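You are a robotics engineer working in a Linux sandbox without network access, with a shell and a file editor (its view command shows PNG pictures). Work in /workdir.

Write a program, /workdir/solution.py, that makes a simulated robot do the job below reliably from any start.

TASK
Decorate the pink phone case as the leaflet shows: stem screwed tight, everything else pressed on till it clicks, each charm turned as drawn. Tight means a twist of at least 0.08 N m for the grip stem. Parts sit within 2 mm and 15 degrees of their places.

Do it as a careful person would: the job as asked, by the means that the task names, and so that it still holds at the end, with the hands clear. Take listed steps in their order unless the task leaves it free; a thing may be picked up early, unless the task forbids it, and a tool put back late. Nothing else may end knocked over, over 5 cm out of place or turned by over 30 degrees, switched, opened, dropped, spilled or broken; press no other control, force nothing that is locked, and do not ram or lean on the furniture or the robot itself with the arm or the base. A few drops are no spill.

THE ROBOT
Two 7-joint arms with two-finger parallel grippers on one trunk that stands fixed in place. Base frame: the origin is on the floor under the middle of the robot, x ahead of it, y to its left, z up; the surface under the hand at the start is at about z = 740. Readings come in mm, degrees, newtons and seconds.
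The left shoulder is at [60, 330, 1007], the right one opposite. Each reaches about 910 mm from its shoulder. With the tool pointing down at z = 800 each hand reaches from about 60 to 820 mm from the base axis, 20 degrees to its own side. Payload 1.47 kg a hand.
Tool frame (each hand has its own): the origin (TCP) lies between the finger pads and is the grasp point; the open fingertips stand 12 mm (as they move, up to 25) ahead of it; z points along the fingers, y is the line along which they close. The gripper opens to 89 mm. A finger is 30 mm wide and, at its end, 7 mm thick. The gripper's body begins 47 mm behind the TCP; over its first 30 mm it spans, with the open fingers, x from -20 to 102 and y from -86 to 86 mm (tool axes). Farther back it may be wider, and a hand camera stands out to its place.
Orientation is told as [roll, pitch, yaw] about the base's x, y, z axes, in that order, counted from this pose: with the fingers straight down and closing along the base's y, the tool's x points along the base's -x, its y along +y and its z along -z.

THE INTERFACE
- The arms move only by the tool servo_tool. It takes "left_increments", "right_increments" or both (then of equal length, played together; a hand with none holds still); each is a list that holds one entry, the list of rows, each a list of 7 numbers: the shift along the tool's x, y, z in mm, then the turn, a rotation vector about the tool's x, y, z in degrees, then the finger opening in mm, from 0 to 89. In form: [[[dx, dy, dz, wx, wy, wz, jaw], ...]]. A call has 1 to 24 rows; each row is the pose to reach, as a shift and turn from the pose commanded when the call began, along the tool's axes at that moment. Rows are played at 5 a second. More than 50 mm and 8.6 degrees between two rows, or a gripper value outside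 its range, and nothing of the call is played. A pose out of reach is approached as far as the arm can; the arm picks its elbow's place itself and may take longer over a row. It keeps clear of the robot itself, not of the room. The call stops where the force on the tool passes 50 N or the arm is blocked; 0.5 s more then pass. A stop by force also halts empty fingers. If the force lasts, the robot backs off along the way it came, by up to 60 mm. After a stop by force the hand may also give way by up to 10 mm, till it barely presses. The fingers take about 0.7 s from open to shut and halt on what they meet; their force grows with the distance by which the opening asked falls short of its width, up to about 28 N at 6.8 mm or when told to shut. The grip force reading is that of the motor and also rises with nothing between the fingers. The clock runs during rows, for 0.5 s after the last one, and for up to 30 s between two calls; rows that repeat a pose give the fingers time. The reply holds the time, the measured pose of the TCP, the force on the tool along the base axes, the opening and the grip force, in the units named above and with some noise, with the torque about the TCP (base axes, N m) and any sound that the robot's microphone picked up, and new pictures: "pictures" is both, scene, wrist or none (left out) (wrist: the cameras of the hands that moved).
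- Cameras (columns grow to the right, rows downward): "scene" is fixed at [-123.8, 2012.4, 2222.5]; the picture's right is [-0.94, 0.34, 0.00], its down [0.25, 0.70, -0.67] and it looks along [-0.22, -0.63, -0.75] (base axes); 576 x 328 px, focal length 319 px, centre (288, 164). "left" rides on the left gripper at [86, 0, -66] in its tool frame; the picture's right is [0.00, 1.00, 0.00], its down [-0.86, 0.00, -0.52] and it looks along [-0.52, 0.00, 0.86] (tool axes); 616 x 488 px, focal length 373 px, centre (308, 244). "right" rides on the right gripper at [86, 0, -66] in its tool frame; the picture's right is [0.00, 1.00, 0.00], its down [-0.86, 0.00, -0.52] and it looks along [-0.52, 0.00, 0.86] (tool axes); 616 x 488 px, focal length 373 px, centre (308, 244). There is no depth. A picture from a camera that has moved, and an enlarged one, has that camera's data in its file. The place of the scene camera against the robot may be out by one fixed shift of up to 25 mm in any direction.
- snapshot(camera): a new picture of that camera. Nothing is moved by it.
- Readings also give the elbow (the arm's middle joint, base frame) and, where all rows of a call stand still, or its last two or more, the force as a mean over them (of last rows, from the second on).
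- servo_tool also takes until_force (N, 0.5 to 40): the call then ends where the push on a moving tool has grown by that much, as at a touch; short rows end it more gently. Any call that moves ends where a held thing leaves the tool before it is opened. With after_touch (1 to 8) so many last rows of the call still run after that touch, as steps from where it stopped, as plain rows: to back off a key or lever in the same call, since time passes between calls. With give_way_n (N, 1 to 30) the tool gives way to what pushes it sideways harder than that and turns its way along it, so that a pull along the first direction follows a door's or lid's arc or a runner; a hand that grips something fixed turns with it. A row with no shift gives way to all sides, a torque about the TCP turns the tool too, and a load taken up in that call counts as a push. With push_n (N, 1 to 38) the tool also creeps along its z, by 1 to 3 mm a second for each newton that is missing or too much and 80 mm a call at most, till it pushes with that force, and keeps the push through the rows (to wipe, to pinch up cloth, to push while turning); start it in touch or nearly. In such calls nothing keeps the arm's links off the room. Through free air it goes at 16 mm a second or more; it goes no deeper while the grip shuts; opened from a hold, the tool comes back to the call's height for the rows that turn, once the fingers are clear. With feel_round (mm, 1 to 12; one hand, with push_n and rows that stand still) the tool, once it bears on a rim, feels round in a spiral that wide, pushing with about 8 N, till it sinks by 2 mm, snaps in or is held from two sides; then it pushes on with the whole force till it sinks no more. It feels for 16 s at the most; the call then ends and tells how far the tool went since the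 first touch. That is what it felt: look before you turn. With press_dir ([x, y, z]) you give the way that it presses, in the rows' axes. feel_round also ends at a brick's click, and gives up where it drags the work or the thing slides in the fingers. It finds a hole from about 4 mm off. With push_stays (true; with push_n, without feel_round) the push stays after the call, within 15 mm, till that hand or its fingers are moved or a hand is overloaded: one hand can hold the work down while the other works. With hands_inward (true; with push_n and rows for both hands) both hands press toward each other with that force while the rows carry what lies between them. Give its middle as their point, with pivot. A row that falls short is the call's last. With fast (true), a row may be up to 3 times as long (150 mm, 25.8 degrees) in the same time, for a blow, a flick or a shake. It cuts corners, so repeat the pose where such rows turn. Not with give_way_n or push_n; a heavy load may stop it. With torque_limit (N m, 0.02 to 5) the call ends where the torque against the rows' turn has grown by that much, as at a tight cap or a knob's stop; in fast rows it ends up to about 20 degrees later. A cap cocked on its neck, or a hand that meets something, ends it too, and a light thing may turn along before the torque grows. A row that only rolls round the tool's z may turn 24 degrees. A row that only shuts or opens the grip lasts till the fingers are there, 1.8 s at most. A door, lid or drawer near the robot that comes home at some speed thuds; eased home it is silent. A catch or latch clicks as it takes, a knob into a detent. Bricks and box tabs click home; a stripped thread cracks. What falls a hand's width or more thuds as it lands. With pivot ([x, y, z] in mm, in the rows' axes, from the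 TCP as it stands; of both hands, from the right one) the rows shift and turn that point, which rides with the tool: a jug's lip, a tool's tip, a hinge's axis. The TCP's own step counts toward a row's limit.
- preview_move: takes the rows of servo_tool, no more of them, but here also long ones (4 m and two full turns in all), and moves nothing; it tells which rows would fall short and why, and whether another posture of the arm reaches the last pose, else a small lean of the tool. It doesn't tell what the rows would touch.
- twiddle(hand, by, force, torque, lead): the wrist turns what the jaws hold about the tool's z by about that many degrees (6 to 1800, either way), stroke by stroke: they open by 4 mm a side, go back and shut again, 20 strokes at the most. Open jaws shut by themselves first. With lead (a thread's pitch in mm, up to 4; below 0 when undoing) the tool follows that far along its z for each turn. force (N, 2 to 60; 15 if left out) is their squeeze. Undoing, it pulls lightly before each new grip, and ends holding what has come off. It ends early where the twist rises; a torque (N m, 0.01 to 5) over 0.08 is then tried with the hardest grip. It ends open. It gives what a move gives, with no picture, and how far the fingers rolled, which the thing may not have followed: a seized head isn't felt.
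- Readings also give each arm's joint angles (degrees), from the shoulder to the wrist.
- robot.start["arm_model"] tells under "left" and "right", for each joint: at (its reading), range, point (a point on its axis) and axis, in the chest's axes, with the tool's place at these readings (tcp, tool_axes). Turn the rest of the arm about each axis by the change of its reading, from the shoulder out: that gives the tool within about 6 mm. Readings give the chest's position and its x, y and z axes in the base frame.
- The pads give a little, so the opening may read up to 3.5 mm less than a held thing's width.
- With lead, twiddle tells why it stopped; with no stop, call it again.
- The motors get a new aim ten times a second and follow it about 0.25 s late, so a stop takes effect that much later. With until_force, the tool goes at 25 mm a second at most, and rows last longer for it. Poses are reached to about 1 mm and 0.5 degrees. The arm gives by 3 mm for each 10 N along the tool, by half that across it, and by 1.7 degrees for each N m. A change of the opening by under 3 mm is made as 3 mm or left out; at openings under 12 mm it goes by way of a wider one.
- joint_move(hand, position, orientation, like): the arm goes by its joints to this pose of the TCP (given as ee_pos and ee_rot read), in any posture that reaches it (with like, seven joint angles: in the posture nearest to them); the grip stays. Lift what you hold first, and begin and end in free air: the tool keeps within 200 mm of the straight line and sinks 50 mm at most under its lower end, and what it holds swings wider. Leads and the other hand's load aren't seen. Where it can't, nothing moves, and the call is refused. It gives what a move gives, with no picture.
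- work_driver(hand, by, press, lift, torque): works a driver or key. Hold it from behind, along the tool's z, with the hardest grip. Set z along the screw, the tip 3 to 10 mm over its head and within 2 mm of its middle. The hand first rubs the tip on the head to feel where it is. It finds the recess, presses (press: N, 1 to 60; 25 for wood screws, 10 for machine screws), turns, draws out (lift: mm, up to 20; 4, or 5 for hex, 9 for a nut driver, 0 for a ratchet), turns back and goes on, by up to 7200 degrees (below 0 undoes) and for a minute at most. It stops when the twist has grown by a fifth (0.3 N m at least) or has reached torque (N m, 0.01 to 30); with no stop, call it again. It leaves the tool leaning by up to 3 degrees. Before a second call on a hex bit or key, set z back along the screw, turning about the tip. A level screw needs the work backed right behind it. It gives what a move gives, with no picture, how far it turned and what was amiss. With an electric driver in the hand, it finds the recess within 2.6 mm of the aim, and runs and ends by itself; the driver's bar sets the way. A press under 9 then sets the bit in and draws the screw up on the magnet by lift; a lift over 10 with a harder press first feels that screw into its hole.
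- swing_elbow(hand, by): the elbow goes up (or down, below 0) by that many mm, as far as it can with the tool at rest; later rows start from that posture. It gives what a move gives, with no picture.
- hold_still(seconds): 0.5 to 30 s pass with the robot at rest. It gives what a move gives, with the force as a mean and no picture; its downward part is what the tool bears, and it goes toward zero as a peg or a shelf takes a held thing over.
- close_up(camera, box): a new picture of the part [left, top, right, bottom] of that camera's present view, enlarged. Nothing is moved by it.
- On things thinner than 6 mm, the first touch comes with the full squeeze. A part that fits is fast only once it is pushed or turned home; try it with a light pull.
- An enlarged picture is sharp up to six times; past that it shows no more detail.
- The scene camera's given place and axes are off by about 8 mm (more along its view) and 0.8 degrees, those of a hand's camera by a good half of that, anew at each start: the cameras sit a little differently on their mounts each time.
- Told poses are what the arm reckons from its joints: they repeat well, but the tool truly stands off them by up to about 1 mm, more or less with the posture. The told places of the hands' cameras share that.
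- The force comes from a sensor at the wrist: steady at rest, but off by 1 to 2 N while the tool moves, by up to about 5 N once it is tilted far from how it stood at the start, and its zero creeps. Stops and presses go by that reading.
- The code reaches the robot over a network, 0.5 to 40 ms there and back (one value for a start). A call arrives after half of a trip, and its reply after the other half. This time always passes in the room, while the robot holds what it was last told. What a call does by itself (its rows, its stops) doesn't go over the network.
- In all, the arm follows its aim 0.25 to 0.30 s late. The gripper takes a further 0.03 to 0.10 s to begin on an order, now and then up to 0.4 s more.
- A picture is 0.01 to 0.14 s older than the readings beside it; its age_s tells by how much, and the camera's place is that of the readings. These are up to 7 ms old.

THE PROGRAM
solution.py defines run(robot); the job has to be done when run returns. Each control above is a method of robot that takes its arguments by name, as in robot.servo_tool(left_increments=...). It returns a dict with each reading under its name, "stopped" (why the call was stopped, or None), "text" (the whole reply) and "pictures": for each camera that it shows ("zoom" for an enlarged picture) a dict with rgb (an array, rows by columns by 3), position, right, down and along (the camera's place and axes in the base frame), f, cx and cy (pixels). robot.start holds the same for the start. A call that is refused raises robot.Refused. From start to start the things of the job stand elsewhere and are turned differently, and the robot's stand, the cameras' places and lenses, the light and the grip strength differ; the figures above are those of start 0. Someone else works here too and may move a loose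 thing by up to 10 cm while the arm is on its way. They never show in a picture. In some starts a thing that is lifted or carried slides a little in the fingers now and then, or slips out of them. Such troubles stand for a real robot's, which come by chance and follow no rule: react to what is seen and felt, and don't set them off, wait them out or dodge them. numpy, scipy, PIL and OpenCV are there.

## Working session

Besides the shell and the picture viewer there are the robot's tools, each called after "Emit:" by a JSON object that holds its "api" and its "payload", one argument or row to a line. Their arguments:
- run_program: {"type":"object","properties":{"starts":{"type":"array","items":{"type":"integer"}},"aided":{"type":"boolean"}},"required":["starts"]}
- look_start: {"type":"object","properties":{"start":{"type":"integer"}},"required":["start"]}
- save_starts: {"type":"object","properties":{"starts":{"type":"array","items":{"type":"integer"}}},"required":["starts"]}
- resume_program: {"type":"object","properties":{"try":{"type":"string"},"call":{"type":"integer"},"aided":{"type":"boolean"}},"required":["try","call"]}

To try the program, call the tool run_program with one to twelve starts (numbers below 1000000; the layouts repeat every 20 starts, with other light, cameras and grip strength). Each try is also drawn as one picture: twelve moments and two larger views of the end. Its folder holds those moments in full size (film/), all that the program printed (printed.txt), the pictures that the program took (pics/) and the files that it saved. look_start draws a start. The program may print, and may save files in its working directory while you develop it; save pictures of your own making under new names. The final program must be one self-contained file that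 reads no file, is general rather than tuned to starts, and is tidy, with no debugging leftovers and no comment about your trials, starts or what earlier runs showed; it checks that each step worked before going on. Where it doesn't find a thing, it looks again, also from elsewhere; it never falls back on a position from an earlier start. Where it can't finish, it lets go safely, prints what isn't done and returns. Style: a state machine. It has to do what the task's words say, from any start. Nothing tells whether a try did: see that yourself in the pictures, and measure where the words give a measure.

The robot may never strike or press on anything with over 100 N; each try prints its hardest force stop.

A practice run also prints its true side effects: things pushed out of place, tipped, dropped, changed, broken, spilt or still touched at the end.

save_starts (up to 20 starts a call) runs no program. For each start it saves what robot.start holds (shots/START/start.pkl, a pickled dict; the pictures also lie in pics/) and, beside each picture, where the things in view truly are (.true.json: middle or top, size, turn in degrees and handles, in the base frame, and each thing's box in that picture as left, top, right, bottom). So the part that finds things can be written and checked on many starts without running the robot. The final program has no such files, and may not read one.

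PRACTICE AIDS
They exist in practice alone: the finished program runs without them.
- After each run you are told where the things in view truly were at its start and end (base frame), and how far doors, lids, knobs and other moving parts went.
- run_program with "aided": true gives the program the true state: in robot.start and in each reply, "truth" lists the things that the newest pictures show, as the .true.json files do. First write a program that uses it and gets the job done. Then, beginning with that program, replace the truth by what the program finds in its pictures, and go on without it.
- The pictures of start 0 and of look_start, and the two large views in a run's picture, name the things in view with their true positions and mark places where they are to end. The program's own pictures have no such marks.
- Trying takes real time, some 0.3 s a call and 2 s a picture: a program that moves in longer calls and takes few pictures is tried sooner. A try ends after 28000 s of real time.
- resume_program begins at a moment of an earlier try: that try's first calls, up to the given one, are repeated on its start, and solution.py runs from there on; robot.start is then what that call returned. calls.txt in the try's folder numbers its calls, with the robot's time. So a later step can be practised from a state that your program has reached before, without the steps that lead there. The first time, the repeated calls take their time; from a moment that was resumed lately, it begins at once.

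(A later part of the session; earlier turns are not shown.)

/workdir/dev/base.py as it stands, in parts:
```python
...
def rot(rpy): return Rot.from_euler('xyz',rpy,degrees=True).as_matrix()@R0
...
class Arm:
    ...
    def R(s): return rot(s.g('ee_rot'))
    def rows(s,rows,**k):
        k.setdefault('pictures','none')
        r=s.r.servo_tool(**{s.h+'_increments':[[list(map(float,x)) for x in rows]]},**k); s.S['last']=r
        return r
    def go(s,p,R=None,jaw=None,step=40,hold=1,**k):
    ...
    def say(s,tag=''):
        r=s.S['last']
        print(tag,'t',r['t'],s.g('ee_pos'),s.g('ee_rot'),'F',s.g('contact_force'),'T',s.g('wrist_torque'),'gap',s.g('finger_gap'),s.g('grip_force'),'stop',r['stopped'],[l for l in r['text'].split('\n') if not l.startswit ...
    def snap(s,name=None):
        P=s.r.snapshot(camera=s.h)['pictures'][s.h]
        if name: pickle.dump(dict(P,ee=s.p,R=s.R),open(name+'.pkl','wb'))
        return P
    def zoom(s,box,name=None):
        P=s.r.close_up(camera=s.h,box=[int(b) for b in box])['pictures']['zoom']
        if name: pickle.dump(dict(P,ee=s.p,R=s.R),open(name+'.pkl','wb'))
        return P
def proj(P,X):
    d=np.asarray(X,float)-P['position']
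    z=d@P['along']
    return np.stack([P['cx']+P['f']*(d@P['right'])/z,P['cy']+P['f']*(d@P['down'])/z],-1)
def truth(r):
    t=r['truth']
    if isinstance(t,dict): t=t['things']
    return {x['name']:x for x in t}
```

Emit:
{"api": "run_program", "payload": {
  "starts": [7,4,13,8],
  "aided": true
}}

```text
start 7: the program ran to its end; ended at 12 s after 18 calls; force stops 0; side effects: none; picture: runs/004_start7/film.png
truly, at the start (base frame, mm): star charm middle [505.0, 232.0, 758.0], turned 107.0 degrees; round charm middle [548.0, 220.0, 754.0], turned -90.0 degrees; triangle charm middle [509.0, -125.0, 758.0], turned 12.0 degrees; square charm middle [448.0, 220.0, 754.0], turned -60.0 degrees; heart charm middle [473.0, -130.0, 754.0], turned -50.0 degrees; diamond charm middle [548.0, -80.0, 754.0], turned -120.0 degrees; hexagon charm middle [523.0, 270.0, 754.0], turned -75.0 degrees; camera guard middle [338.0, 57.0, 744.0], turned -76.0 degrees; grip stem middle [448.0, -80.0, 759.0], turned -90.0 degrees; grip disc middle [341.0, -66.0, 745.0], turned -142.0 degrees; oval charm middle [473.0, 270.0, 754.0], turned -65.0 degrees; pentagon charm middle [499.0, -80.0, 754.0], turned -65.0 degrees; charm case middle [488.0, 70.0, 762.0], turned -90.0 degrees; leaflet middle [720.0, 151.0, 873.0], turned -95.0 degrees
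truly, at the end (base frame, mm): round charm middle [548.0, 220.0, 754.0], turned -90.0 degrees; triangle charm middle [509.0, -125.0, 758.0], turned 12.0 degrees; heart charm middle [473.0, -130.0, 754.0], turned -50.0 degrees; diamond charm middle [548.0, -80.0, 754.0], turned -120.0 degrees; grip stem middle [448.0, -80.0, 759.0], turned -90.0 degrees; charm case middle [488.0, 70.0, 762.0], turned -90.0 degrees; pentagon charm middle [499.0, -80.0, 754.0], turned -65.0 degrees; leaflet middle [720.0, 151.0, 873.0], turned -95.0 degrees
 t 3.5 [520.0, 168.5, 982.8] [0.1, -21.8, -4.8] F [-0.1, -0.3, 0.4] T [0.07, 0.03, 0.01] gap 88.8 0.1 stop None ["left joints allow a turn about the tool's z of: [20.0, -340.0]"]

start 4: the program ran to its end; ended at 13 s after 18 calls; force stops 0; side effects: none; picture: runs/004_start4/film.png
truly, at the start (base frame, mm): star charm middle [639.0, 265.0, 758.0], turned -80.0 degrees; round charm middle [698.0, 270.0, 754.0], turned -90.0 degrees; triangle charm middle [675.0, -81.0, 754.0], turned -115.0 degrees; square charm middle [598.0, 270.0, 754.0], turned -60.0 degrees; heart charm middle [623.0, -80.0, 754.0], turned -50.0 degrees; diamond charm middle [698.0, -30.0, 754.0], turned -120.0 degrees; hexagon charm middle [673.0, 320.0, 754.0], turned -75.0 degrees; camera guard middle [594.0, 410.0, 744.0], turned -2.0 degrees; grip stem middle [598.0, -30.0, 759.0], turned -90.0 degrees; grip disc middle [475.0, -169.0, 745.0], turned 162.0 degrees; oval charm middle [623.0, 320.0, 754.0], turned -65.0 degrees; charm case middle [638.0, 120.0, 762.0], turned -90.0 degrees; pentagon charm middle [649.0, -30.0, 754.0], turned -65.0 degrees; small purple plug middle [657.0, 591.0, 744.0], turned -90.0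 degrees; purple lead middle [538.0, 615.0, 742.0]; leaflet middle [875.0, 148.0, 873.0], turned -98.0 degrees
truly, at the end (base frame, mm): triangle charm middle [675.0, -81.0, 754.0], turned -115.0 degrees; heart charm middle [623.0, -80.0, 754.0], turned -50.0 degrees; diamond charm middle [698.0, -30.0, 754.0], turned -120.0 degrees; grip stem middle [598.0, -30.0, 759.0], turned -90.0 degrees; grip disc middle [475.0, -169.0, 745.0], turned 162.0 degrees; charm case middle [638.0, 120.0, 762.0], turned -90.0 degrees; pentagon charm middle [649.0, -30.0, 754.0], turned -65.0 degrees; leaflet middle [875.0, 148.0, 873.0], turned -98.0 degrees
 t 4.2 [677.0, 176.0, 983.0] [-0.2, -21.8, -8.0] F [0.3, 0.8, 0.4] T [-0.12, 0.05, -0.07] gap 88.8 0.0 stop None ["left joints allow a turn about the tool's z of: [40.0, -330.0]"]

start 13: the program ran to its end; ended at 12 s after 18 calls; force stops 0; side effects: none; picture: runs/004_start13/film.png
truly, at the start (base frame, mm): star charm middle [499.0, 120.0, 754.0], turned -70.0 degrees; round charm middle [548.0, 120.0, 754.0], turned -90.0 degrees; triangle charm middle [525.0, -231.0, 754.0], turned -115.0 degrees; square charm middle [448.0, 120.0, 754.0], turned -60.0 degrees; heart charm middle [491.0, -223.0, 758.0], turned 15.0 degrees; diamond charm middle [548.0, -180.0, 754.0], turned -120.0 degrees; hexagon charm middle [523.0, 170.0, 754.0], turned -75.0 degrees; camera guard middle [324.0, 14.0, 744.0], turned 106.0 degrees; grip stem middle [448.0, -180.0, 759.0], turned -90.0 degrees; grip disc middle [411.0, -266.0, 745.0], turned -118.0 degrees; oval charm middle [473.0, 170.0, 754.0], turned -65.0 degrees; pentagon charm middle [499.0, -180.0, 754.0], turned -65.0 degrees; charm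 case middle [488.0, -30.0, 762.0], turned -90.0 degrees; leaflet middle [766.0, 98.0, 873.0], turned -71.0 degrees; small purple plug middle [507.0, 441.0, 744.0], turned -90.0 degrees; purple lead middle [388.0, 465.0, 742.0]
truly, at the end (base frame, mm): triangle charm middle [525.0, -231.0, 754.0], turned -115.0 degrees; heart charm middle [491.0, -223.0, 758.0], turned 15.0 degrees; diamond charm middle [548.0, -180.0, 754.0], turned -120.0 degrees; grip stem middle [448.0, -180.0, 759.0], turned -90.0 degrees; grip disc middle [411.0, -266.0, 745.0], turned -118.0 degrees; charm case middle [488.0, -30.0, 762.0], turned -90.0 degrees; pentagon charm middle [499.0, -180.0, 754.0], turned -65.0 degrees; leaflet middle [766.0, 98.0, 873.0], turned -71.0 degrees
 t 3.3 [576.7, 33.4, 982.9] [-0.2, -22.0, 19.0] F [-0.3, 0.1, 0.1] T [0.0, -0.05, 0.0] gap 88.9 0.0 stop None ["left joints allow a turn about the tool's z of: [60.0, -340.0]"]

start 8: the program ran to its end; ended at 13 s after 18 calls; force stops 0; side effects: none; picture: runs/004_start8/film.png
truly, at the start (base frame, mm): star charm middle [492.0, 178.0, 758.0], turned 19.0 degrees; round charm middle [557.0, 208.0, 758.0], turned 164.0 degrees; triangle charm middle [550.0, -172.0, 758.0], turned -30.0 degrees; square charm middle [448.0, 170.0, 754.0], turned -60.0 degrees; heart charm middle [473.0, -180.0, 754.0], turned -50.0 degrees; diamond charm middle [548.0, -130.0, 754.0], turned -120.0 degrees; hexagon charm middle [523.0, 220.0, 754.0], turned -75.0 degrees; camera guard middle [612.0, 120.0, 744.0], turned 138.0 degrees; grip stem middle [451.0, -117.0, 763.0], turned 0.0 degrees; grip disc middle [636.0, -135.0, 745.0], turned -26.0 degrees; pentagon charm middle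 [499.0, -130.0, 754.0], turned -65.0 degrees; charm case middle [488.0, 20.0, 762.0], turned -90.0 degrees; oval charm middle [473.0, 220.0, 754.0], turned -65.0 degrees; leaflet middle [795.0, -3.0, 873.0], turned -86.0 degrees
truly, at the end (base frame, mm): triangle charm middle [550.0, -172.0, 758.0], turned -30.0 degrees; heart charm middle [473.0, -180.0, 754.0], turned -50.0 degrees; diamond charm middle [548.0, -130.0, 754.0], turned -120.0 degrees; camera guard middle [612.0, 120.0, 744.0], turned 138.0 degrees; grip stem middle [451.0, -117.0, 763.0], turned 0.0 degrees; grip disc middle [636.0, -135.0, 745.0], turned -26.0 degrees; pentagon charm middle [499.0, -130.0, 754.0], turned -65.0 degrees; leaflet middle [795.0, -3.0, 873.0], turned -86.0 degrees; charm case middle [488.0, 20.0, 762.0], turned -90.0 degrees
 t 4.5 [595.8, -17.2, 982.1] [0.1, -21.6, 3.9] F [-0.2, -0.3, -0.1] T [0.02, -0.01, 0.02] gap 88.9 0.1 stop None ["left joints allow a turn about the tool's z of: [40.0, -340.0]"]
```

```bash
cd /workdir; python3 -c "
import cv2,pickle,numpy as np
L=lambda s,n: pickle.load(open(f'runs/004_start{s}/{n}.pkl','rb'))['rgb'][::-1,::-1,::-1]
a=np.vstack([np.hstack([L(7,'top'),L(4,'top'),L(13,'top')]),np.hstack([L(8,'s1'),L(8,'s4'),L(8,'s8')]),np.hstack([L(8,'top'),L(8,'fin'),L(8,'lf')])])
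cv2.imwrite('tmp/a.png',a)
"
```

```text
(no output)
```

View /workdir/tmp/a.png

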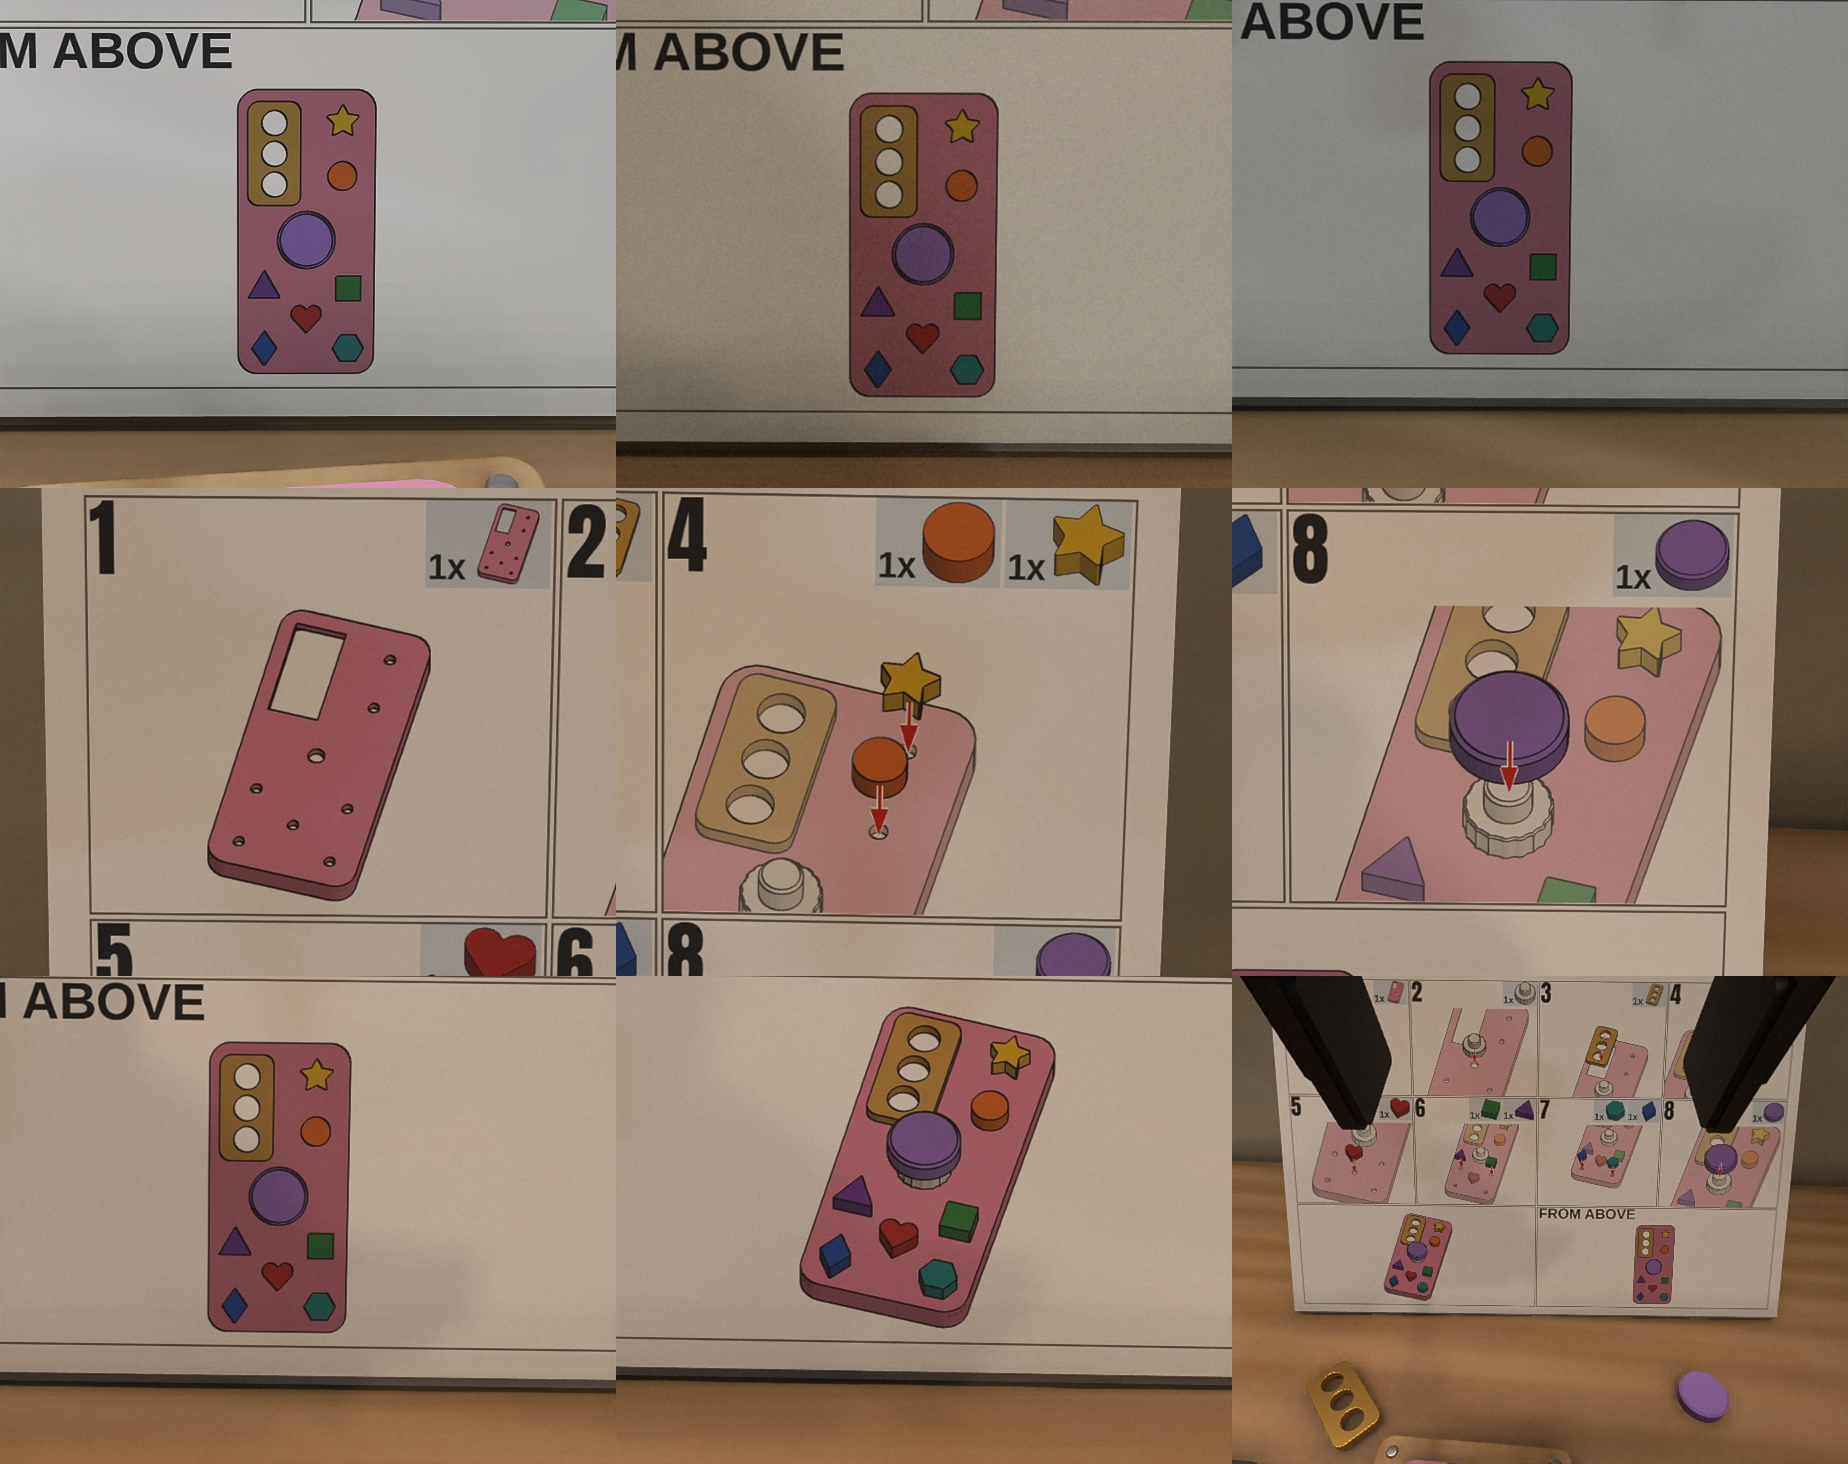

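```bash
cd /workdir; cat > dev/p3.py <<'E'
def zoom_at(A,X,hw,name):
    P=A.snap() if not hasattr(A,'P') or A.P is None else A.P
    c=proj(P,X); w=hw*P['f']/((np.array(X)-P['position'])@P['along'])
    return A.zoom([max(c[0]-w*1.26,0),max(c[1]-w,0),min(c[0]+w*1.26,616),min(c[1]+w,488)],name)
def run(robot):
    S={'last':robot.start}
    L=Arm(robot,'left',S); Rr=Arm(robot,'right',S)
    T=truth(robot.start)
    L.go([380,250,1000],rot([0,0,0]))
    # fingertip extension against the gap
    for jaw in [89,60,40,30,20,12,0]:
        Rr.go([380,-250,785],rot([0,0,0]),jaw=jaw,hold=4)
        Rr.rows([[0,0,i*1.5,0,0,0,jaw] for i in range(1,25)],until_force=3); Rr.say(f'touch {jaw}')
    Rr.go([380,-250,850],jaw=89)
    for n in ['grip stem','heart charm','triangle charm','grip disc']:
        X=np.array(T[n]['centre'])
        Rr.go(X+[-30,0,50],rot([0,10,0])); zoom_at(Rr,X,25,n.split()[1 if n[0]=='g' else 0])
    # view of the right gripper from the left camera
    Rr.go([450,-50,900],rot([0,0,0]),jaw=17)
    L.go([450,190,900],rot([0,-45,-90+0])) if False else None
    L.go([450,220,930],rot([0,0,0]))
    L.go([450,160,930],rot([-75,0,0])); L.say()
    L.snap('g1')
    Rr.go([450,-50,900],rot([0,0,-90]),jaw=17)
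    L.snap('g2')
    Rr.snap('g3')
E
cat dev/base.py dev/p3.py > solution.py
```

```text
(no output)
```

Emit:
{"api": "run_program", "payload": {
  "starts": [2],
  "aided": true
}}

```text
start 2: the program ran to its end; ended at 58 s after 35 calls; force stops 0; side effects: none; picture: runs/005_start2/film.png
truly, at the start (base frame, mm): star charm middle [499.0, 220.0, 754.0], turned -70.0 degrees; round charm middle [547.0, 280.0, 758.0], turned 122.0 degrees; triangle charm middle [525.0, -131.0, 754.0], turned -115.0 degrees; square charm middle [448.0, 220.0, 754.0], turned -60.0 degrees; heart charm middle [473.0, -132.0, 757.0], turned 25.0 degrees; diamond charm middle [548.0, -80.0, 754.0], turned -120.0 degrees; hexagon charm middle [509.0, 256.0, 758.0], turned 88.0 degrees; camera guard middle [360.0, -24.0, 744.0], turned 128.0 degrees; grip stem middle [448.0, -80.0, 759.0], turned -90.0 degrees; grip disc middle [322.0, 81.0, 745.0], turned 176.0 degrees; pentagon charm middle [499.0, -80.0, 754.0], turned -65.0 degrees; charm case middle [488.0, 70.0, 762.0], turned -90.0 degrees; oval charm middle [473.0, 270.0, 754.0], turned -65.0 degrees
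truly, at the end (base frame, mm): triangle charm middle [525.0, -131.0, 754.0], turned -115.0 degrees; heart charm middle [473.0, -132.0, 757.0], turned 25.0 degrees; diamond charm middle [548.0, -80.0, 754.0], turned -120.0 degrees; camera guard middle [360.0, -24.0, 744.0], turned 128.0 degrees; grip stem middle [448.0, -80.0, 759.0], turned -90.0 degrees; grip disc middle [322.0, 81.0, 745.0], turned 176.0 degrees; pentagon charm middle [499.0, -80.0, 754.0], turned -65.0 degrees; charm case middle [488.0, 70.0, 762.0], turned -90.0 degrees; leaflet middle [749.0, -31.0, 873.0], turned -104.0 degrees
n the row's line, as far along as the tool got ["right joints allow a turn about the tool's z of: [340.0, -10.0]", "stopped in row 16 (right hand): the force on the tool changed by as much as was asked; the commanded pose now lies on the row's line, as far along as the tool got"]
touch 30 t 25.8 [380.3, -249.8, 764.7] [0.0, 0.0, 0.0] F [0.0, 0.2, 0.1] T [-0.03, 0.0, 0.0] gap 30.0 0.1 stop stopped in row 16 (right hand): the force on the tool changed by as much as was asked; the commanded pose now lies on the row's line, as far along as the tool got ["right joints allow a turn about the tool's z of: [340.0, -10.0]", "stopped in row 16 (right hand): the force on the tool changed by as much as was asked; the commanded pose now lies on the row's line, as far along as the tool got"]
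touch 20 t 30.9 [379.4, -250.0, 765.3] [0.0, 0.0, 0.0] F [-0.1, 0.1, -0.1] T [0.0, -0.01, 0.0] gap 20.1 0.2 stop stopped in row 15 (right hand): the force on the tool changed by as much as was asked; the commanded pose now lies on the row's line, as far along as the tool got ["right joints allow a turn about the tool's z of: [340.0, -10.0]", "stopped in row 15 (right hand): the force on the tool changed by as much as was asked; the commanded pose now lies on the row's line, as far along as the tool got"]
touch 12 t 35.9 [380.4, -249.9, 765.3] [0.0, 0.1, 0.0] F [0.1, 0.2, 0.1] T [-0.02, 0.01, -0.01] gap 12.0 0.1 stop stopped in row 15 (right hand): the force on the tool changed by as much as was asked; the commanded pose now lies on the row's line, as far along as the tool got ["right joints allow a turn about the tool's z of: [340.0, -10.0]", "stopped in row 15 (right hand): the force on the tool changed by as much as was asked; the commanded pose now lies on the row's line, as far along as the tool got"]
touch 0 t 41.2 [380.8, -249.9, 764.2] [0.0, 0.1, 0.0] F [-0.1, 0.0, 0.1] T [0.01, -0.03, 0.0] gap 0.0 22.7 stop stopped in row 16 (right hand): the force on the tool changed by as much as was asked; the commanded pose now lies on the row's line, as far along as the tool got ["right joints allow a turn about the tool's z of: [340.0, -10.0]", "stopped in row 16 (right hand): the force on the tool changed by as much as was asked; the commanded pose now lies on the row's line, as far along as the tool got"]
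 t 55.2 [449.6, 158.9, 930.1] [-74.9, -0.2, -0.2] F [-0.5, 0.1, -0.2] T [-0.02, 0.0, 0.05] gap 88.8 0.2 stop None ["left joints allow a turn about the tool's z of: [30.0, -360.0]"]
```

```bash
cd /workdir; cut -c1-130 runs/005_start2/printed.txt; python3 -c "
import cv2,pickle,numpy as np
L=lambda n: pickle.load(open(f'runs/005_start2/{n}.pkl','rb'))['rgb'][::-1,::-1,::-1]
a=np.vstack([np.hstack([L('stem'),L('heart'),L('triangle')]),np.hstack([L('disc'),L('g1'),L('g2')])])
cv2.imwrite('tmp/a.png',a)
"
```

```text
touch 89 t 9.8 [380.1, -249.9, 752.3] [0.0, 0.0, 0.0] F [0.1, 0.2, 0.6] T [-0.01, 0.0, 0.0] gap 88.8 0.3 stop stopped in row 24 (r
touch 60 t 15.4 [380.2, -249.7, 761.0] [0.0, 0.0, 0.0] F [0.0, 0.2, 0.2] T [-0.02, -0.02, 0.01] gap 60.0 0.0 stop stopped in row 1
touch 40 t 20.7 [379.7, -250.9, 764.2] [0.0, 0.0, 0.0] F [0.1, 0.2, 0.4] T [-0.03, 0.01, 0.0] gap 39.9 0.0 stop stopped in row 16 
touch 30 t 25.8 [380.3, -249.8, 764.7] [0.0, 0.0, 0.0] F [0.0, 0.2, 0.1] T [-0.03, 0.0, 0.0] gap 30.0 0.1 stop stopped in row 16 (
touch 20 t 30.9 [379.4, -250.0, 765.3] [0.0, 0.0, 0.0] F [-0.1, 0.1, -0.1] T [0.0, -0.01, 0.0] gap 20.1 0.2 stop stopped in row 15
touch 12 t 35.9 [380.4, -249.9, 765.3] [0.0, 0.1, 0.0] F [0.1, 0.2, 0.1] T [-0.02, 0.01, -0.01] gap 12.0 0.1 stop stopped in row 1
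touch 0 t 41.2 [380.8, -249.9, 764.2] [0.0, 0.1, 0.0] F [-0.1, 0.0, 0.1] T [0.01, -0.03, 0.0] gap 0.0 22.7 stop stopped in row 16 
 t 55.2 [449.6, 158.9, 930.1] [-74.9, -0.2, -0.2] F [-0.5, 0.1, -0.2] T [-0.02, 0.0, 0.05] gap 88.8 0.2 stop None ["left joints al
```

View /workdir/tmp/a.png

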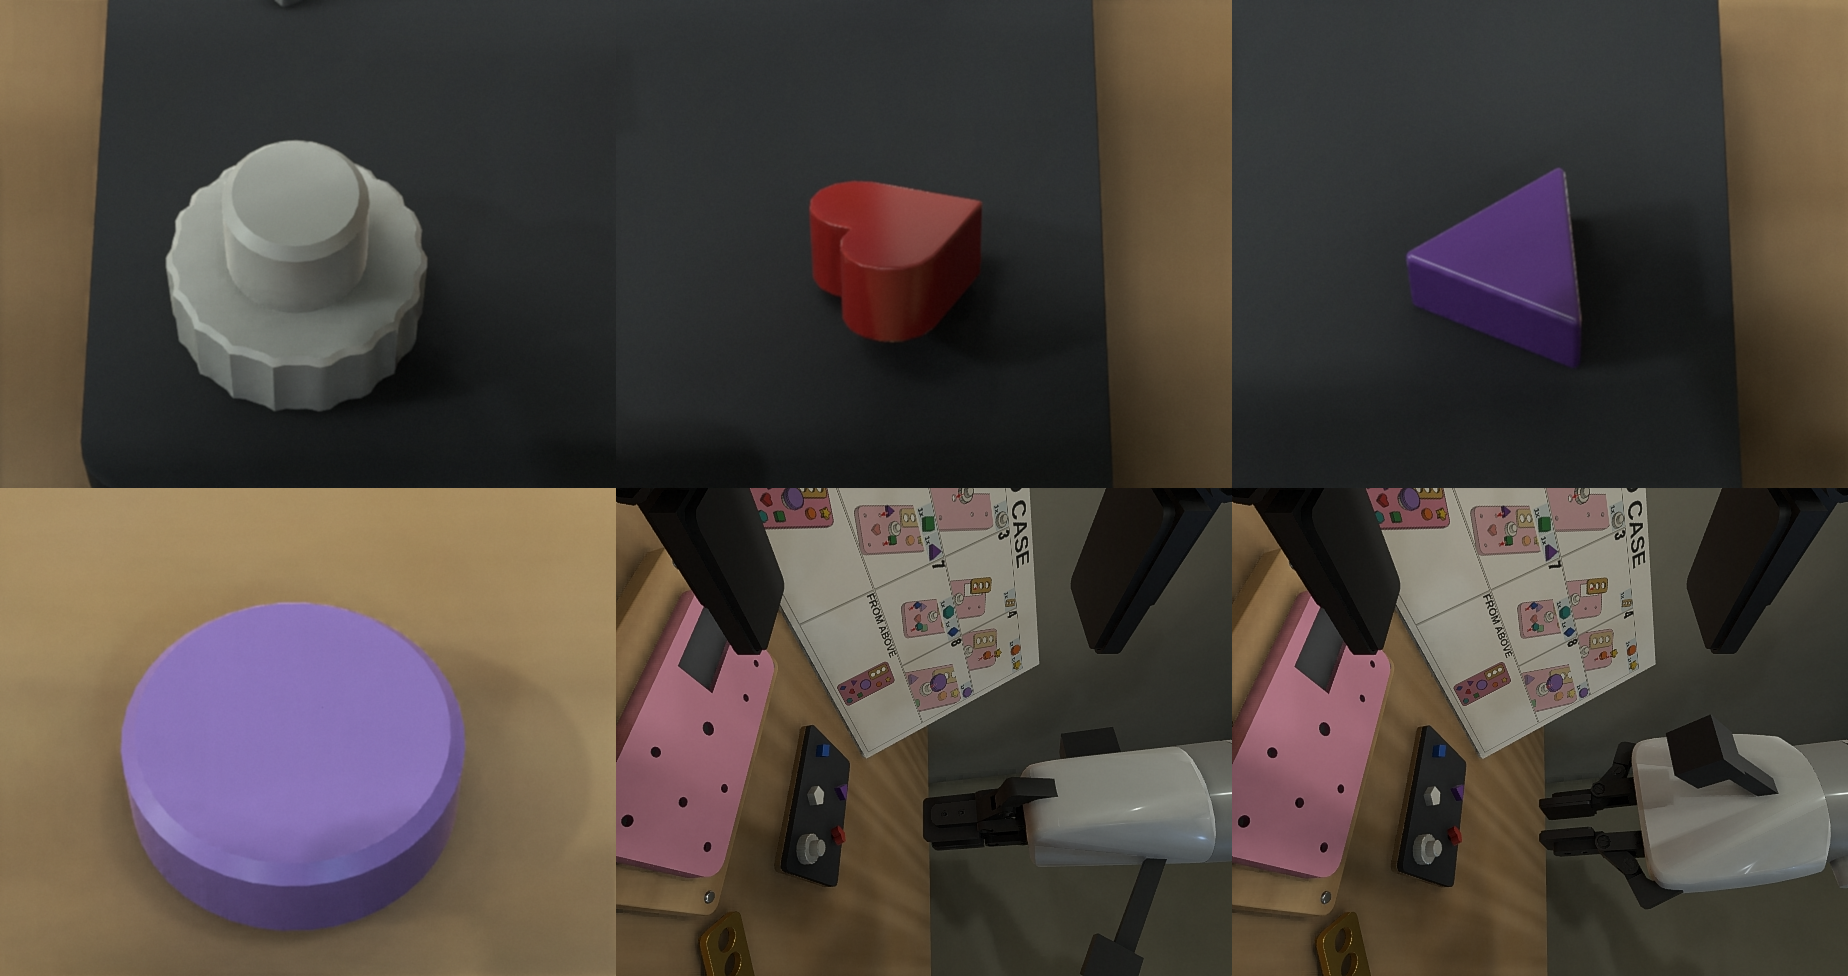

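```bash
cd /workdir; cat > dev/p4.py <<'E'
def run(robot):
    S={'last':robot.start}
    L=Arm(robot,'left',S); Rr=Arm(robot,'right',S)
    L.go([380,350,1000],rot([0,0,0]))
    Rr.go([450,-200,850],rot([0,0,-90]))
    def pv(A,p,R):
        d=A.R.T@(np.array(p)-A.p); w=Rot.from_matrix(A.R.T@R).as_rotvec(degrees=True)
        try:
            r=robot.preview_move(**{A.h+'_increments':[[[*map(float,d),*map(float,w),89]]]})
            return r
        except robot.Refused as e: return {'text':'REF '+str(e)}
    r=pv(Rr,[500,-200,800],Rr.R); print(r)
    for rad in [690,700,705,710,715,720,725,730,740]:
        a=np.radians(35)
        print(rad,pv(Rr,[60+rad*np.cos(a),-330+rad*np.sin(a),795],Rr.R)['text'])
E
cat dev/base.py dev/p4.py > solution.py
cat > tmp/kin.py <<'E'
import pickle,numpy as np
for s in [0,3,7,18]:
    d=pickle.load(open(f'shots/{s}/start.pkl','rb'))
    for h in ['left','right']:
        m=d['arm_model'][h]; P=np.array(m['point']); A=np.array(m['axis'])
        print(s,h,P[0],np.linalg.norm(P[3]-P[1]).round(1),np.linalg.norm(P[4]-P[3]).round(1),(P[6]-P[5]).round(1),(np.array(m['tcp'])-P[6]).round(1),d['chest position'])
E
python3 tmp/kin.py
```

```text
0 left [ 60. 330.   0.] 297.6 351.2 [ 67.  -35.8 -97.1] [-1.000e-01 -1.000e-01 -1.498e+02] [0.0, 0.0, 1007.1]
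0 right [  60. -330.    0.] 297.7 351.2 [ 57.5  49.6 -97.1] [   0.    -0.3 -149.8] [0.0, 0.0, 1007.1]
3 left [ 60. 330.   0.] 297.7 351.2 [ 54.5 -53.1 -97. ] [ 1.000e-01  1.000e-01 -1.498e+02] [0.1, 0.0, 1007.0]
3 right [  60. -330.    0.] 297.7 351.2 [ 65.4  39.1 -96.9] [ 4.000e-01 -1.000e-01 -1.498e+02] [0.1, 0.0, 1007.0]
7 left [ 60. 330.   0.] 297.7 351.1 [ 69.6 -30.7 -97. ] [ 2.000e-01 -1.000e-01 -1.498e+02] [0.0, 0.1, 1007.0]
7 right [  60. -330.    0.] 297.6 351.1 [ 57.8  49.6 -96.9] [ 1.000e-01  0.000e+00 -1.498e+02] [0.0, 0.1, 1007.0]
18 left [ 60. 330.   0.] 297.7 351.2 [ 59.1 -47.9 -96.9] [ 1.000e-01  0.000e+00 -1.498e+02] [0.1, 0.1, 1007.0]
18 right [  60. -330.    0.] 297.6 351.2 [ 56.8  50.4 -97.1] [   0.     0.  -149.7] [0.1, 0.1, 1007.0]
```

Emit:
{"api": "run_program", "payload": {
  "starts": [18]
}}

```text
start 18: the program ran to its end; ended at 6 s after 12 calls; force stops 0; side effects: none; picture: runs/006_start18/film.png
truly, at the start (base frame, mm): star charm middle [649.0, 120.0, 754.0], turned -70.0 degrees; round charm middle [700.0, 131.0, 758.0], turned -114.0 degrees; triangle charm middle [654.0, -220.0, 758.0], turned -176.0 degrees; square charm middle [607.0, 136.0, 758.0], turned 1.0 degrees; heart charm middle [607.0, -239.0, 758.0], turned 139.0 degrees; diamond charm middle [698.0, -180.0, 754.0], turned -120.0 degrees; hexagon charm middle [673.0, 170.0, 754.0], turned -75.0 degrees; camera guard middle [461.0, -15.0, 744.0], turned -80.0 degrees; grip stem middle [598.0, -180.0, 759.0], turned -90.0 degrees; grip disc middle [835.0, -184.0, 745.0], turned -162.0 degrees; pentagon charm middle [649.0, -180.0, 754.0], turned -65.0 degrees; charm case middle [638.0, -30.0, 762.0], turned -90.0 degrees; oval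 charm middle [623.0, 170.0, 754.0], turned -65.0 degrees
truly, at the end (base frame, mm): star charm middle [649.0, 120.0, 754.0], turned -70.0 degrees; round charm middle [700.0, 131.0, 758.0], turned -114.0 degrees; triangle charm middle [654.0, -220.0, 758.0], turned -176.0 degrees; square charm middle [607.0, 136.0, 758.0], turned 1.0 degrees; heart charm middle [607.0, -239.0, 758.0], turned 139.0 degrees; hexagon charm middle [673.0, 170.0, 754.0], turned -75.0 degrees; camera guard middle [461.0, -15.0, 744.0], turned -80.0 degrees; grip stem middle [598.0, -180.0, 759.0], turned -90.0 degrees; pentagon charm middle [649.0, -180.0, 754.0], turned -65.0 degrees; charm case middle [638.0, -30.0, 762.0], turned -90.0 degrees; purple lead middle [538.0, 465.0, 742.0]; oval charm middle [623.0, 170.0, 754.0], turned -65.0 degrees; small purple plug middle [657.0, 441.0, 744.0], turned -90.0 degrees; large purple plug middle [658.0, 489.0, 744.0], turned -90.0 degrees
{'stopped': None, 'text': 'every row is in reach', 'every row is in reach': '', 'pictures': {}}
690 every row is in reach
700 every row is in reach
705 every row is in reach
710 every row is in reach
715 every row is in reach
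720 every row is in reach
725 every row is in reach
730 right hand would fall short: row 1 (row 1: the arm is stretched; short by 7.0 mm and 0.0 degrees; no clear posture reaches the last pose from here; it does with the tool turned by [11.0, -11.0, 0.0] degrees about the base axes)
740 right hand would fall short: row 1 (row 1: the arm is stretched; short by 18.0 mm and 0.0 degrees; no clear posture reaches the last pose from here; it does with the tool turned by [30.0, 0.0, 0.0] degrees about the base axes)
```

Emit:
{"api": "look_start", "payload": {
  "start": 18
}}

```text
t: 0.0
left_ee_pos: [377.8, 104.2, 1094.7]
left_ee_rot: [0.0, -0.1, -0.1]
left_contact_force: [0.0, 0.0, 0.0]
left_wrist_torque: [0.0, 0.0, 0.0]
left_finger_gap: 88.8
left_grip_force: 0.0
left_joint angles: [51.0, -17.6, -12.9, 113.4, -3.9, 83.7, -141.0]
left_elbow: [43.8, 367.9, 1301.9]
right_ee_pos: [412.1, -210.8, 1030.7]
right_ee_rot: [0.0, 0.0, 0.0]
right_contact_force: [0.0, 0.0, 0.0]
right_wrist_torque: [0.0, 0.0, 0.0]
right_finger_gap: 88.8
right_grip_force: 0.2
right_joint angles: [78.9, -33.9, -47.4, 125.9, -24.7, 79.6, -138.4]
right_elbow: [72.0, -469.0, 1269.8]
chest position: [0.1, 0.1, 1007.0]
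chest axes: [[1.0, -0.0002, 0.0], [0.0002, 1.0, 0.0], [0.0, 0.0, 1.0]]
pictures: runs/007_start18/pics/000_scene.png, runs/007_start18/pics/000_right.png, runs/007_start18/pics/000_left.png
```

View /workdir/runs/006_start18/film.png

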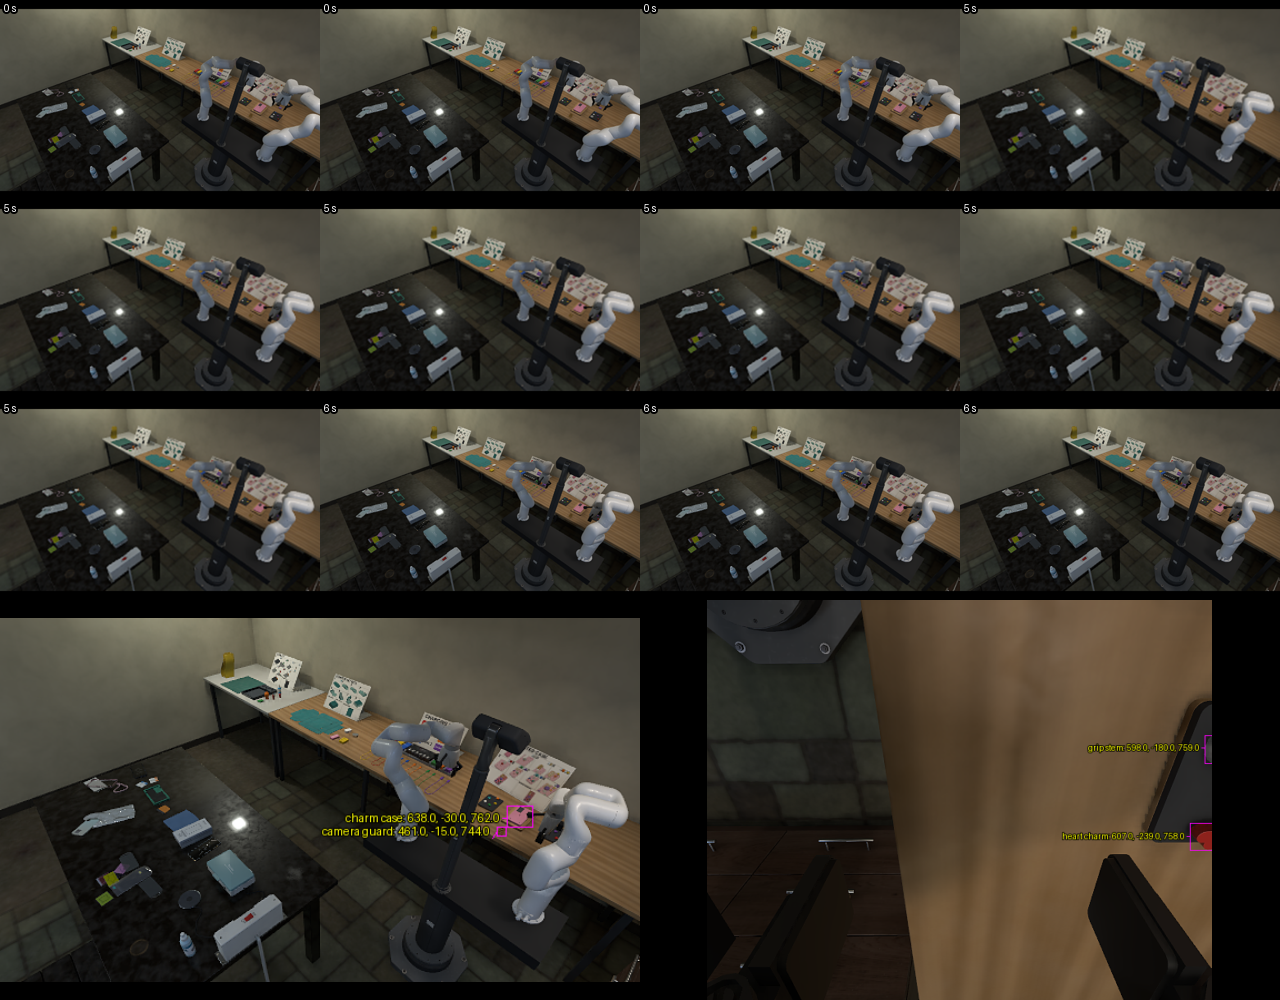

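```bash
cd /workdir; cat > tmp/reach.py <<'E'
import json,numpy as np
tg=dict(guard=(-19.4,46.4),star=(21,65),round=(21,33),stem=(0,-5),triangle=(-25,-34),square=(25,-34),heart=(0,-52),diamond=(-25,-70),hexagon=(25,-70),disc=(0,-5))
sh=dict(L=np.array([60,330]),R=np.array([60,-330]))
for s in range(20):
    T={}
    for c in ['left','right','scene']:
        for t in json.load(open(f'shots/{s}/pics/000_{c}.true.json'))['things']: T[t['name']]=t
    c=np.array(T['charm case']['centre'][:2]); o=[]
    for n,t in T.items():
        k=[k for k in tg if k in n]
        if not k: continue
        k=k[0]; g=c+[tg[k][1],-tg[k][0]]; p=np.array(t['centre'][:2])
        d={a:(np.linalg.norm(p-q),np.linalg.norm(g-q)) for a,q in sh.items()}
        if min(max(v) for v in d.values())>680: o.append(f"{k} L{d['L'][0]:.0f}/{d['L'][1]:.0f} R{d['R'][0]:.0f}/{d['R'][1]:.0f}")
    print(s,c,'; '.join(o))
E
python3 tmp/reach.py
```

```text
0 [488. -30.] 
1 [538.  70.] 
2 [488.  70.] 
3 [438. 120.] 
4 [638. 120.] star L583/683 R830/773; triangle L740/575 R663/722; heart L696/566 R616/692; diamond L733/541 R705/695
5 [488.  70.] 
6 [588.  20.] 
7 [488.  70.] 
8 [488.  20.] 
9 [588. -30.] star L578/705 R702/655
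10 [538.  20.] 
11 [488.  20.] 
12 [538. -30.] 
13 [488. -30.] 
14 [538.  70.] 
15 [538. -30.] 
16 [588.  20.] 
17 [538. -30.] 
18 [638. -30.] star L625/747 R741/701; round L670/720 R789/672; guard L529/711 R510/701; disc L930/677 R789/647
19 [638.  70.] star L532/702 R766/746; triangle L769/593 R646/690; diamond L790/560 R682/662; disc L776/629 R769/699
```

```bash
cd /workdir; cat >> dev/base.py <<'E'
CAM=np.array([86.,0,-66]); CAX=np.array([[0,1,0],[-.8562,0,-.5166],[-.5166,0,.8562]]).T
def view(X,R,D,down=-8):
    a=np.radians(down); ray=CAX@[0,np.sin(a),np.cos(a)]
    return np.array(X)-R@(CAM+D*ray)
def yt(yaw,tilt=0,roll=0): return rot([0,0,yaw])@Rot.from_euler('yx',[tilt,roll],degrees=True).as_matrix()
def zoom_at(A,P,X,hw,name=None):
    c=proj(P,X); w=hw*P['f']/((np.array(X)-P['position'])@P['along'])
    return A.zoom([max(c[0]-w*1.26,0),max(c[1]-w,0),min(c[0]+w*1.26,616),min(c[1]+w,488)],name)
E
cat > dev/p5.py <<'E'
def run(robot):
    S={'last':robot.start}
    L=Arm(robot,'left',S); Rr=Arm(robot,'right',S)
    T=truth(robot.start); C=np.array(T['charm case']['centre']); C[2]=769
    L.go([350,400,1000]); Rr.go([350,-400,1000])
    for A,sg in ((L,1),(Rr,-1)):
        for i,(yaw,tilt,roll,D) in enumerate([(0,0,0,230),(0,20,0,200),(0,-12,0,220),(45,0,0,200),(90,0,0,200),(90,20,0,170),(90,0,15,200),(90,0,-15,200),(90,-12,0,200),(135,0,0,200),(180,0,0,230),(180,20,0,200)]):
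            R=yt(sg*yaw,tilt,roll); A.go(view(C,R,D),R)
            if S['last']['stopped']: A.say()
            A.snap(f'{A.h}{i}')
        A.go([350,400*sg,1000],yt(sg*90))
E
cat dev/base.py dev/p5.py > solution.py
cat > tmp/mount.py <<'E'
import pickle,numpy as np,sys
sys.path.insert(0,'dev')
from base import *
for s in range(0,20,3):
    d=pickle.load(open(f'shots/{s}/start.pkl','rb'))
    for h in ['left','right']:
        P=d['pictures'][h]; R=rot(d[h+'_ee_rot'])
        print(s,h,(R.T@(P['position']-d[h+'_ee_pos'])).round(1),(R.T@P['along']).round(4),P['f'],P['cx'],P['cy'])
E
python3 tmp/mount.py
```

```text
0 left [ 86.4  -0.  -67.4] [-0.5166 -0.      0.8562] 372.6 308.0 244.0
0 right [ 84.4  -0.9 -67. ] [-5.168e-01  5.000e-04  8.561e-01] 372.6 308.0 244.0
3 left [ 86.6  -0.1 -67. ] [-5.165e-01 -6.000e-04  8.563e-01] 372.6 308.0 244.0
3 right [ 87.2  -1.  -66.7] [-0.5163 -0.0013  0.8564] 372.6 308.0 244.0
6 left [ 86.6   0.3 -67.1] [-5.168e-01  3.000e-04  8.561e-01] 372.6 308.0 244.0
6 right [ 87.7   1.2 -66.8] [-5.164e-01 -6.000e-04  8.563e-01] 372.6 308.0 244.0
9 left [ 86.7  -0.2 -67.4] [-0.5172  0.0022  0.8559] 372.6 308.0 244.0
9 right [ 87.2  -1.9 -67. ] [-0.5165  0.0021  0.8563] 372.6 308.0 244.0
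12 left [ 86.4   0.3 -67. ] [-5.177e-01  6.000e-04  8.556e-01] 372.6 308.0 244.0
12 right [ 87.1   1.7 -66.5] [-5.169e-01  4.000e-04  8.561e-01] 372.6 308.0 244.0
15 left [ 86.3  -0.1 -67.2] [-5.167e-01  7.000e-04  8.561e-01] 372.6 308.0 244.0
15 right [ 85.   -0.1 -66.7] [-5.167e-01 -4.000e-04  8.561e-01] 372.6 308.0 244.0
18 left [ 86.6   0.3 -67.7] [-5.168e-01  1.000e-04  8.561e-01] 372.6 308.0 244.0
18 right [ 87.3   2.  -67. ] [-5.175e-01 -5.000e-04  8.557e-01] 372.6 308.0 244.0
```

Emit:
{"api": "run_program", "payload": {
  "starts": [2,25],
  "aided": true
}}

```text
start 2: the program ran to its end; ended at 55 s after 52 calls; force stops 0; side effects: none; picture: runs/008_start2/film.png
truly, at the start (base frame, mm): star charm middle [499.0, 220.0, 754.0], turned -70.0 degrees; round charm middle [547.0, 280.0, 758.0], turned 122.0 degrees; triangle charm middle [525.0, -131.0, 754.0], turned -115.0 degrees; square charm middle [448.0, 220.0, 754.0], turned -60.0 degrees; heart charm middle [473.0, -132.0, 757.0], turned 25.0 degrees; diamond charm middle [548.0, -80.0, 754.0], turned -120.0 degrees; hexagon charm middle [509.0, 256.0, 758.0], turned 88.0 degrees; camera guard middle [360.0, -24.0, 744.0], turned 128.0 degrees; grip stem middle [448.0, -80.0, 759.0], turned -90.0 degrees; grip disc middle [322.0, 81.0, 745.0], turned 176.0 degrees; pentagon charm middle [499.0, -80.0, 754.0], turned -65.0 degrees; charm case middle [488.0, 70.0, 762.0], turned -90.0 degrees; oval charm middle [473.0, 270.0, 754.0], turned -65.0 degrees
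truly, at the end (base frame, mm): star charm middle [499.0, 220.0, 754.0], turned -70.0 degrees; square charm middle [448.0, 220.0, 754.0], turned -60.0 degrees; diamond charm middle [548.0, -80.0, 754.0], turned -120.0 degrees; camera guard middle [360.0, -24.0, 744.0], turned 128.0 degrees; grip stem middle [448.0, -80.0, 759.0], turned -90.0 degrees; grip disc middle [322.0, 81.0, 745.0], turned 176.0 degrees; pocket power bank middle [623.0, 595.0, 771.0], turned -90.0 degrees; charm case middle [488.0, 70.0, 762.0], turned -90.0 degrees; pentagon charm middle [499.0, -80.0, 754.0], turned -65.0 degrees; pocket power bank middle [623.0, 650.0, 771.0], turned -90.0 degrees

start 25: the program ran to its end; ended at 54 s after 52 calls; force stops 0; side effects: none; picture: runs/008_start25/film.png
truly, at the start (base frame, mm): star charm middle [499.0, 220.0, 754.0], turned -70.0 degrees; round charm middle [537.0, 221.0, 758.0], turned 44.0 degrees; triangle charm middle [525.0, -131.0, 754.0], turned -115.0 degrees; square charm middle [457.0, 237.0, 758.0], turned 69.0 degrees; heart charm middle [470.0, -119.0, 758.0], turned -76.0 degrees; diamond charm middle [548.0, -80.0, 754.0], turned -120.0 degrees; hexagon charm middle [532.0, 259.0, 758.0], turned 5.0 degrees; camera guard middle [629.0, 263.0, 744.0], turned 121.0 degrees; grip stem middle [448.0, -80.0, 759.0], turned -90.0 degrees; grip disc middle [462.0, -13.0, 745.0], turned 1.0 degrees; oval charm middle [473.0, 270.0, 754.0], turned -65.0 degrees; charm case middle [488.0, 70.0, 762.0], turned -90.0 degrees; pentagon charm middle [499.0, -80.0, 754.0], turned -65.0 degrees
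truly, at the end (base frame, mm): star charm middle [499.0, 220.0, 754.0], turned -70.0 degrees; round charm middle [537.0, 221.0, 758.0], turned 44.0 degrees; triangle charm middle [525.0, -131.0, 754.0], turned -115.0 degrees; square charm middle [457.0, 237.0, 758.0], turned 69.0 degrees; heart charm middle [470.0, -119.0, 758.0], turned -76.0 degrees; diamond charm middle [548.0, -80.0, 754.0], turned -120.0 degrees; grip stem middle [448.0, -80.0, 759.0], turned -90.0 degrees; grip disc middle [462.0, -13.0, 745.0], turned 1.0 degrees; purple lead middle [388.0, 565.0, 742.0]; pocket power bank middle [623.0, 595.0, 771.0], turned -90.0 degrees; charm case middle [488.0, 70.0, 762.0], turned -90.0 degrees; pentagon charm middle [499.0, -80.0, 754.0], turned -65.0 degrees; pocket power bank middle [623.0, 650.0, 771.0], turned -90.0 degrees
```

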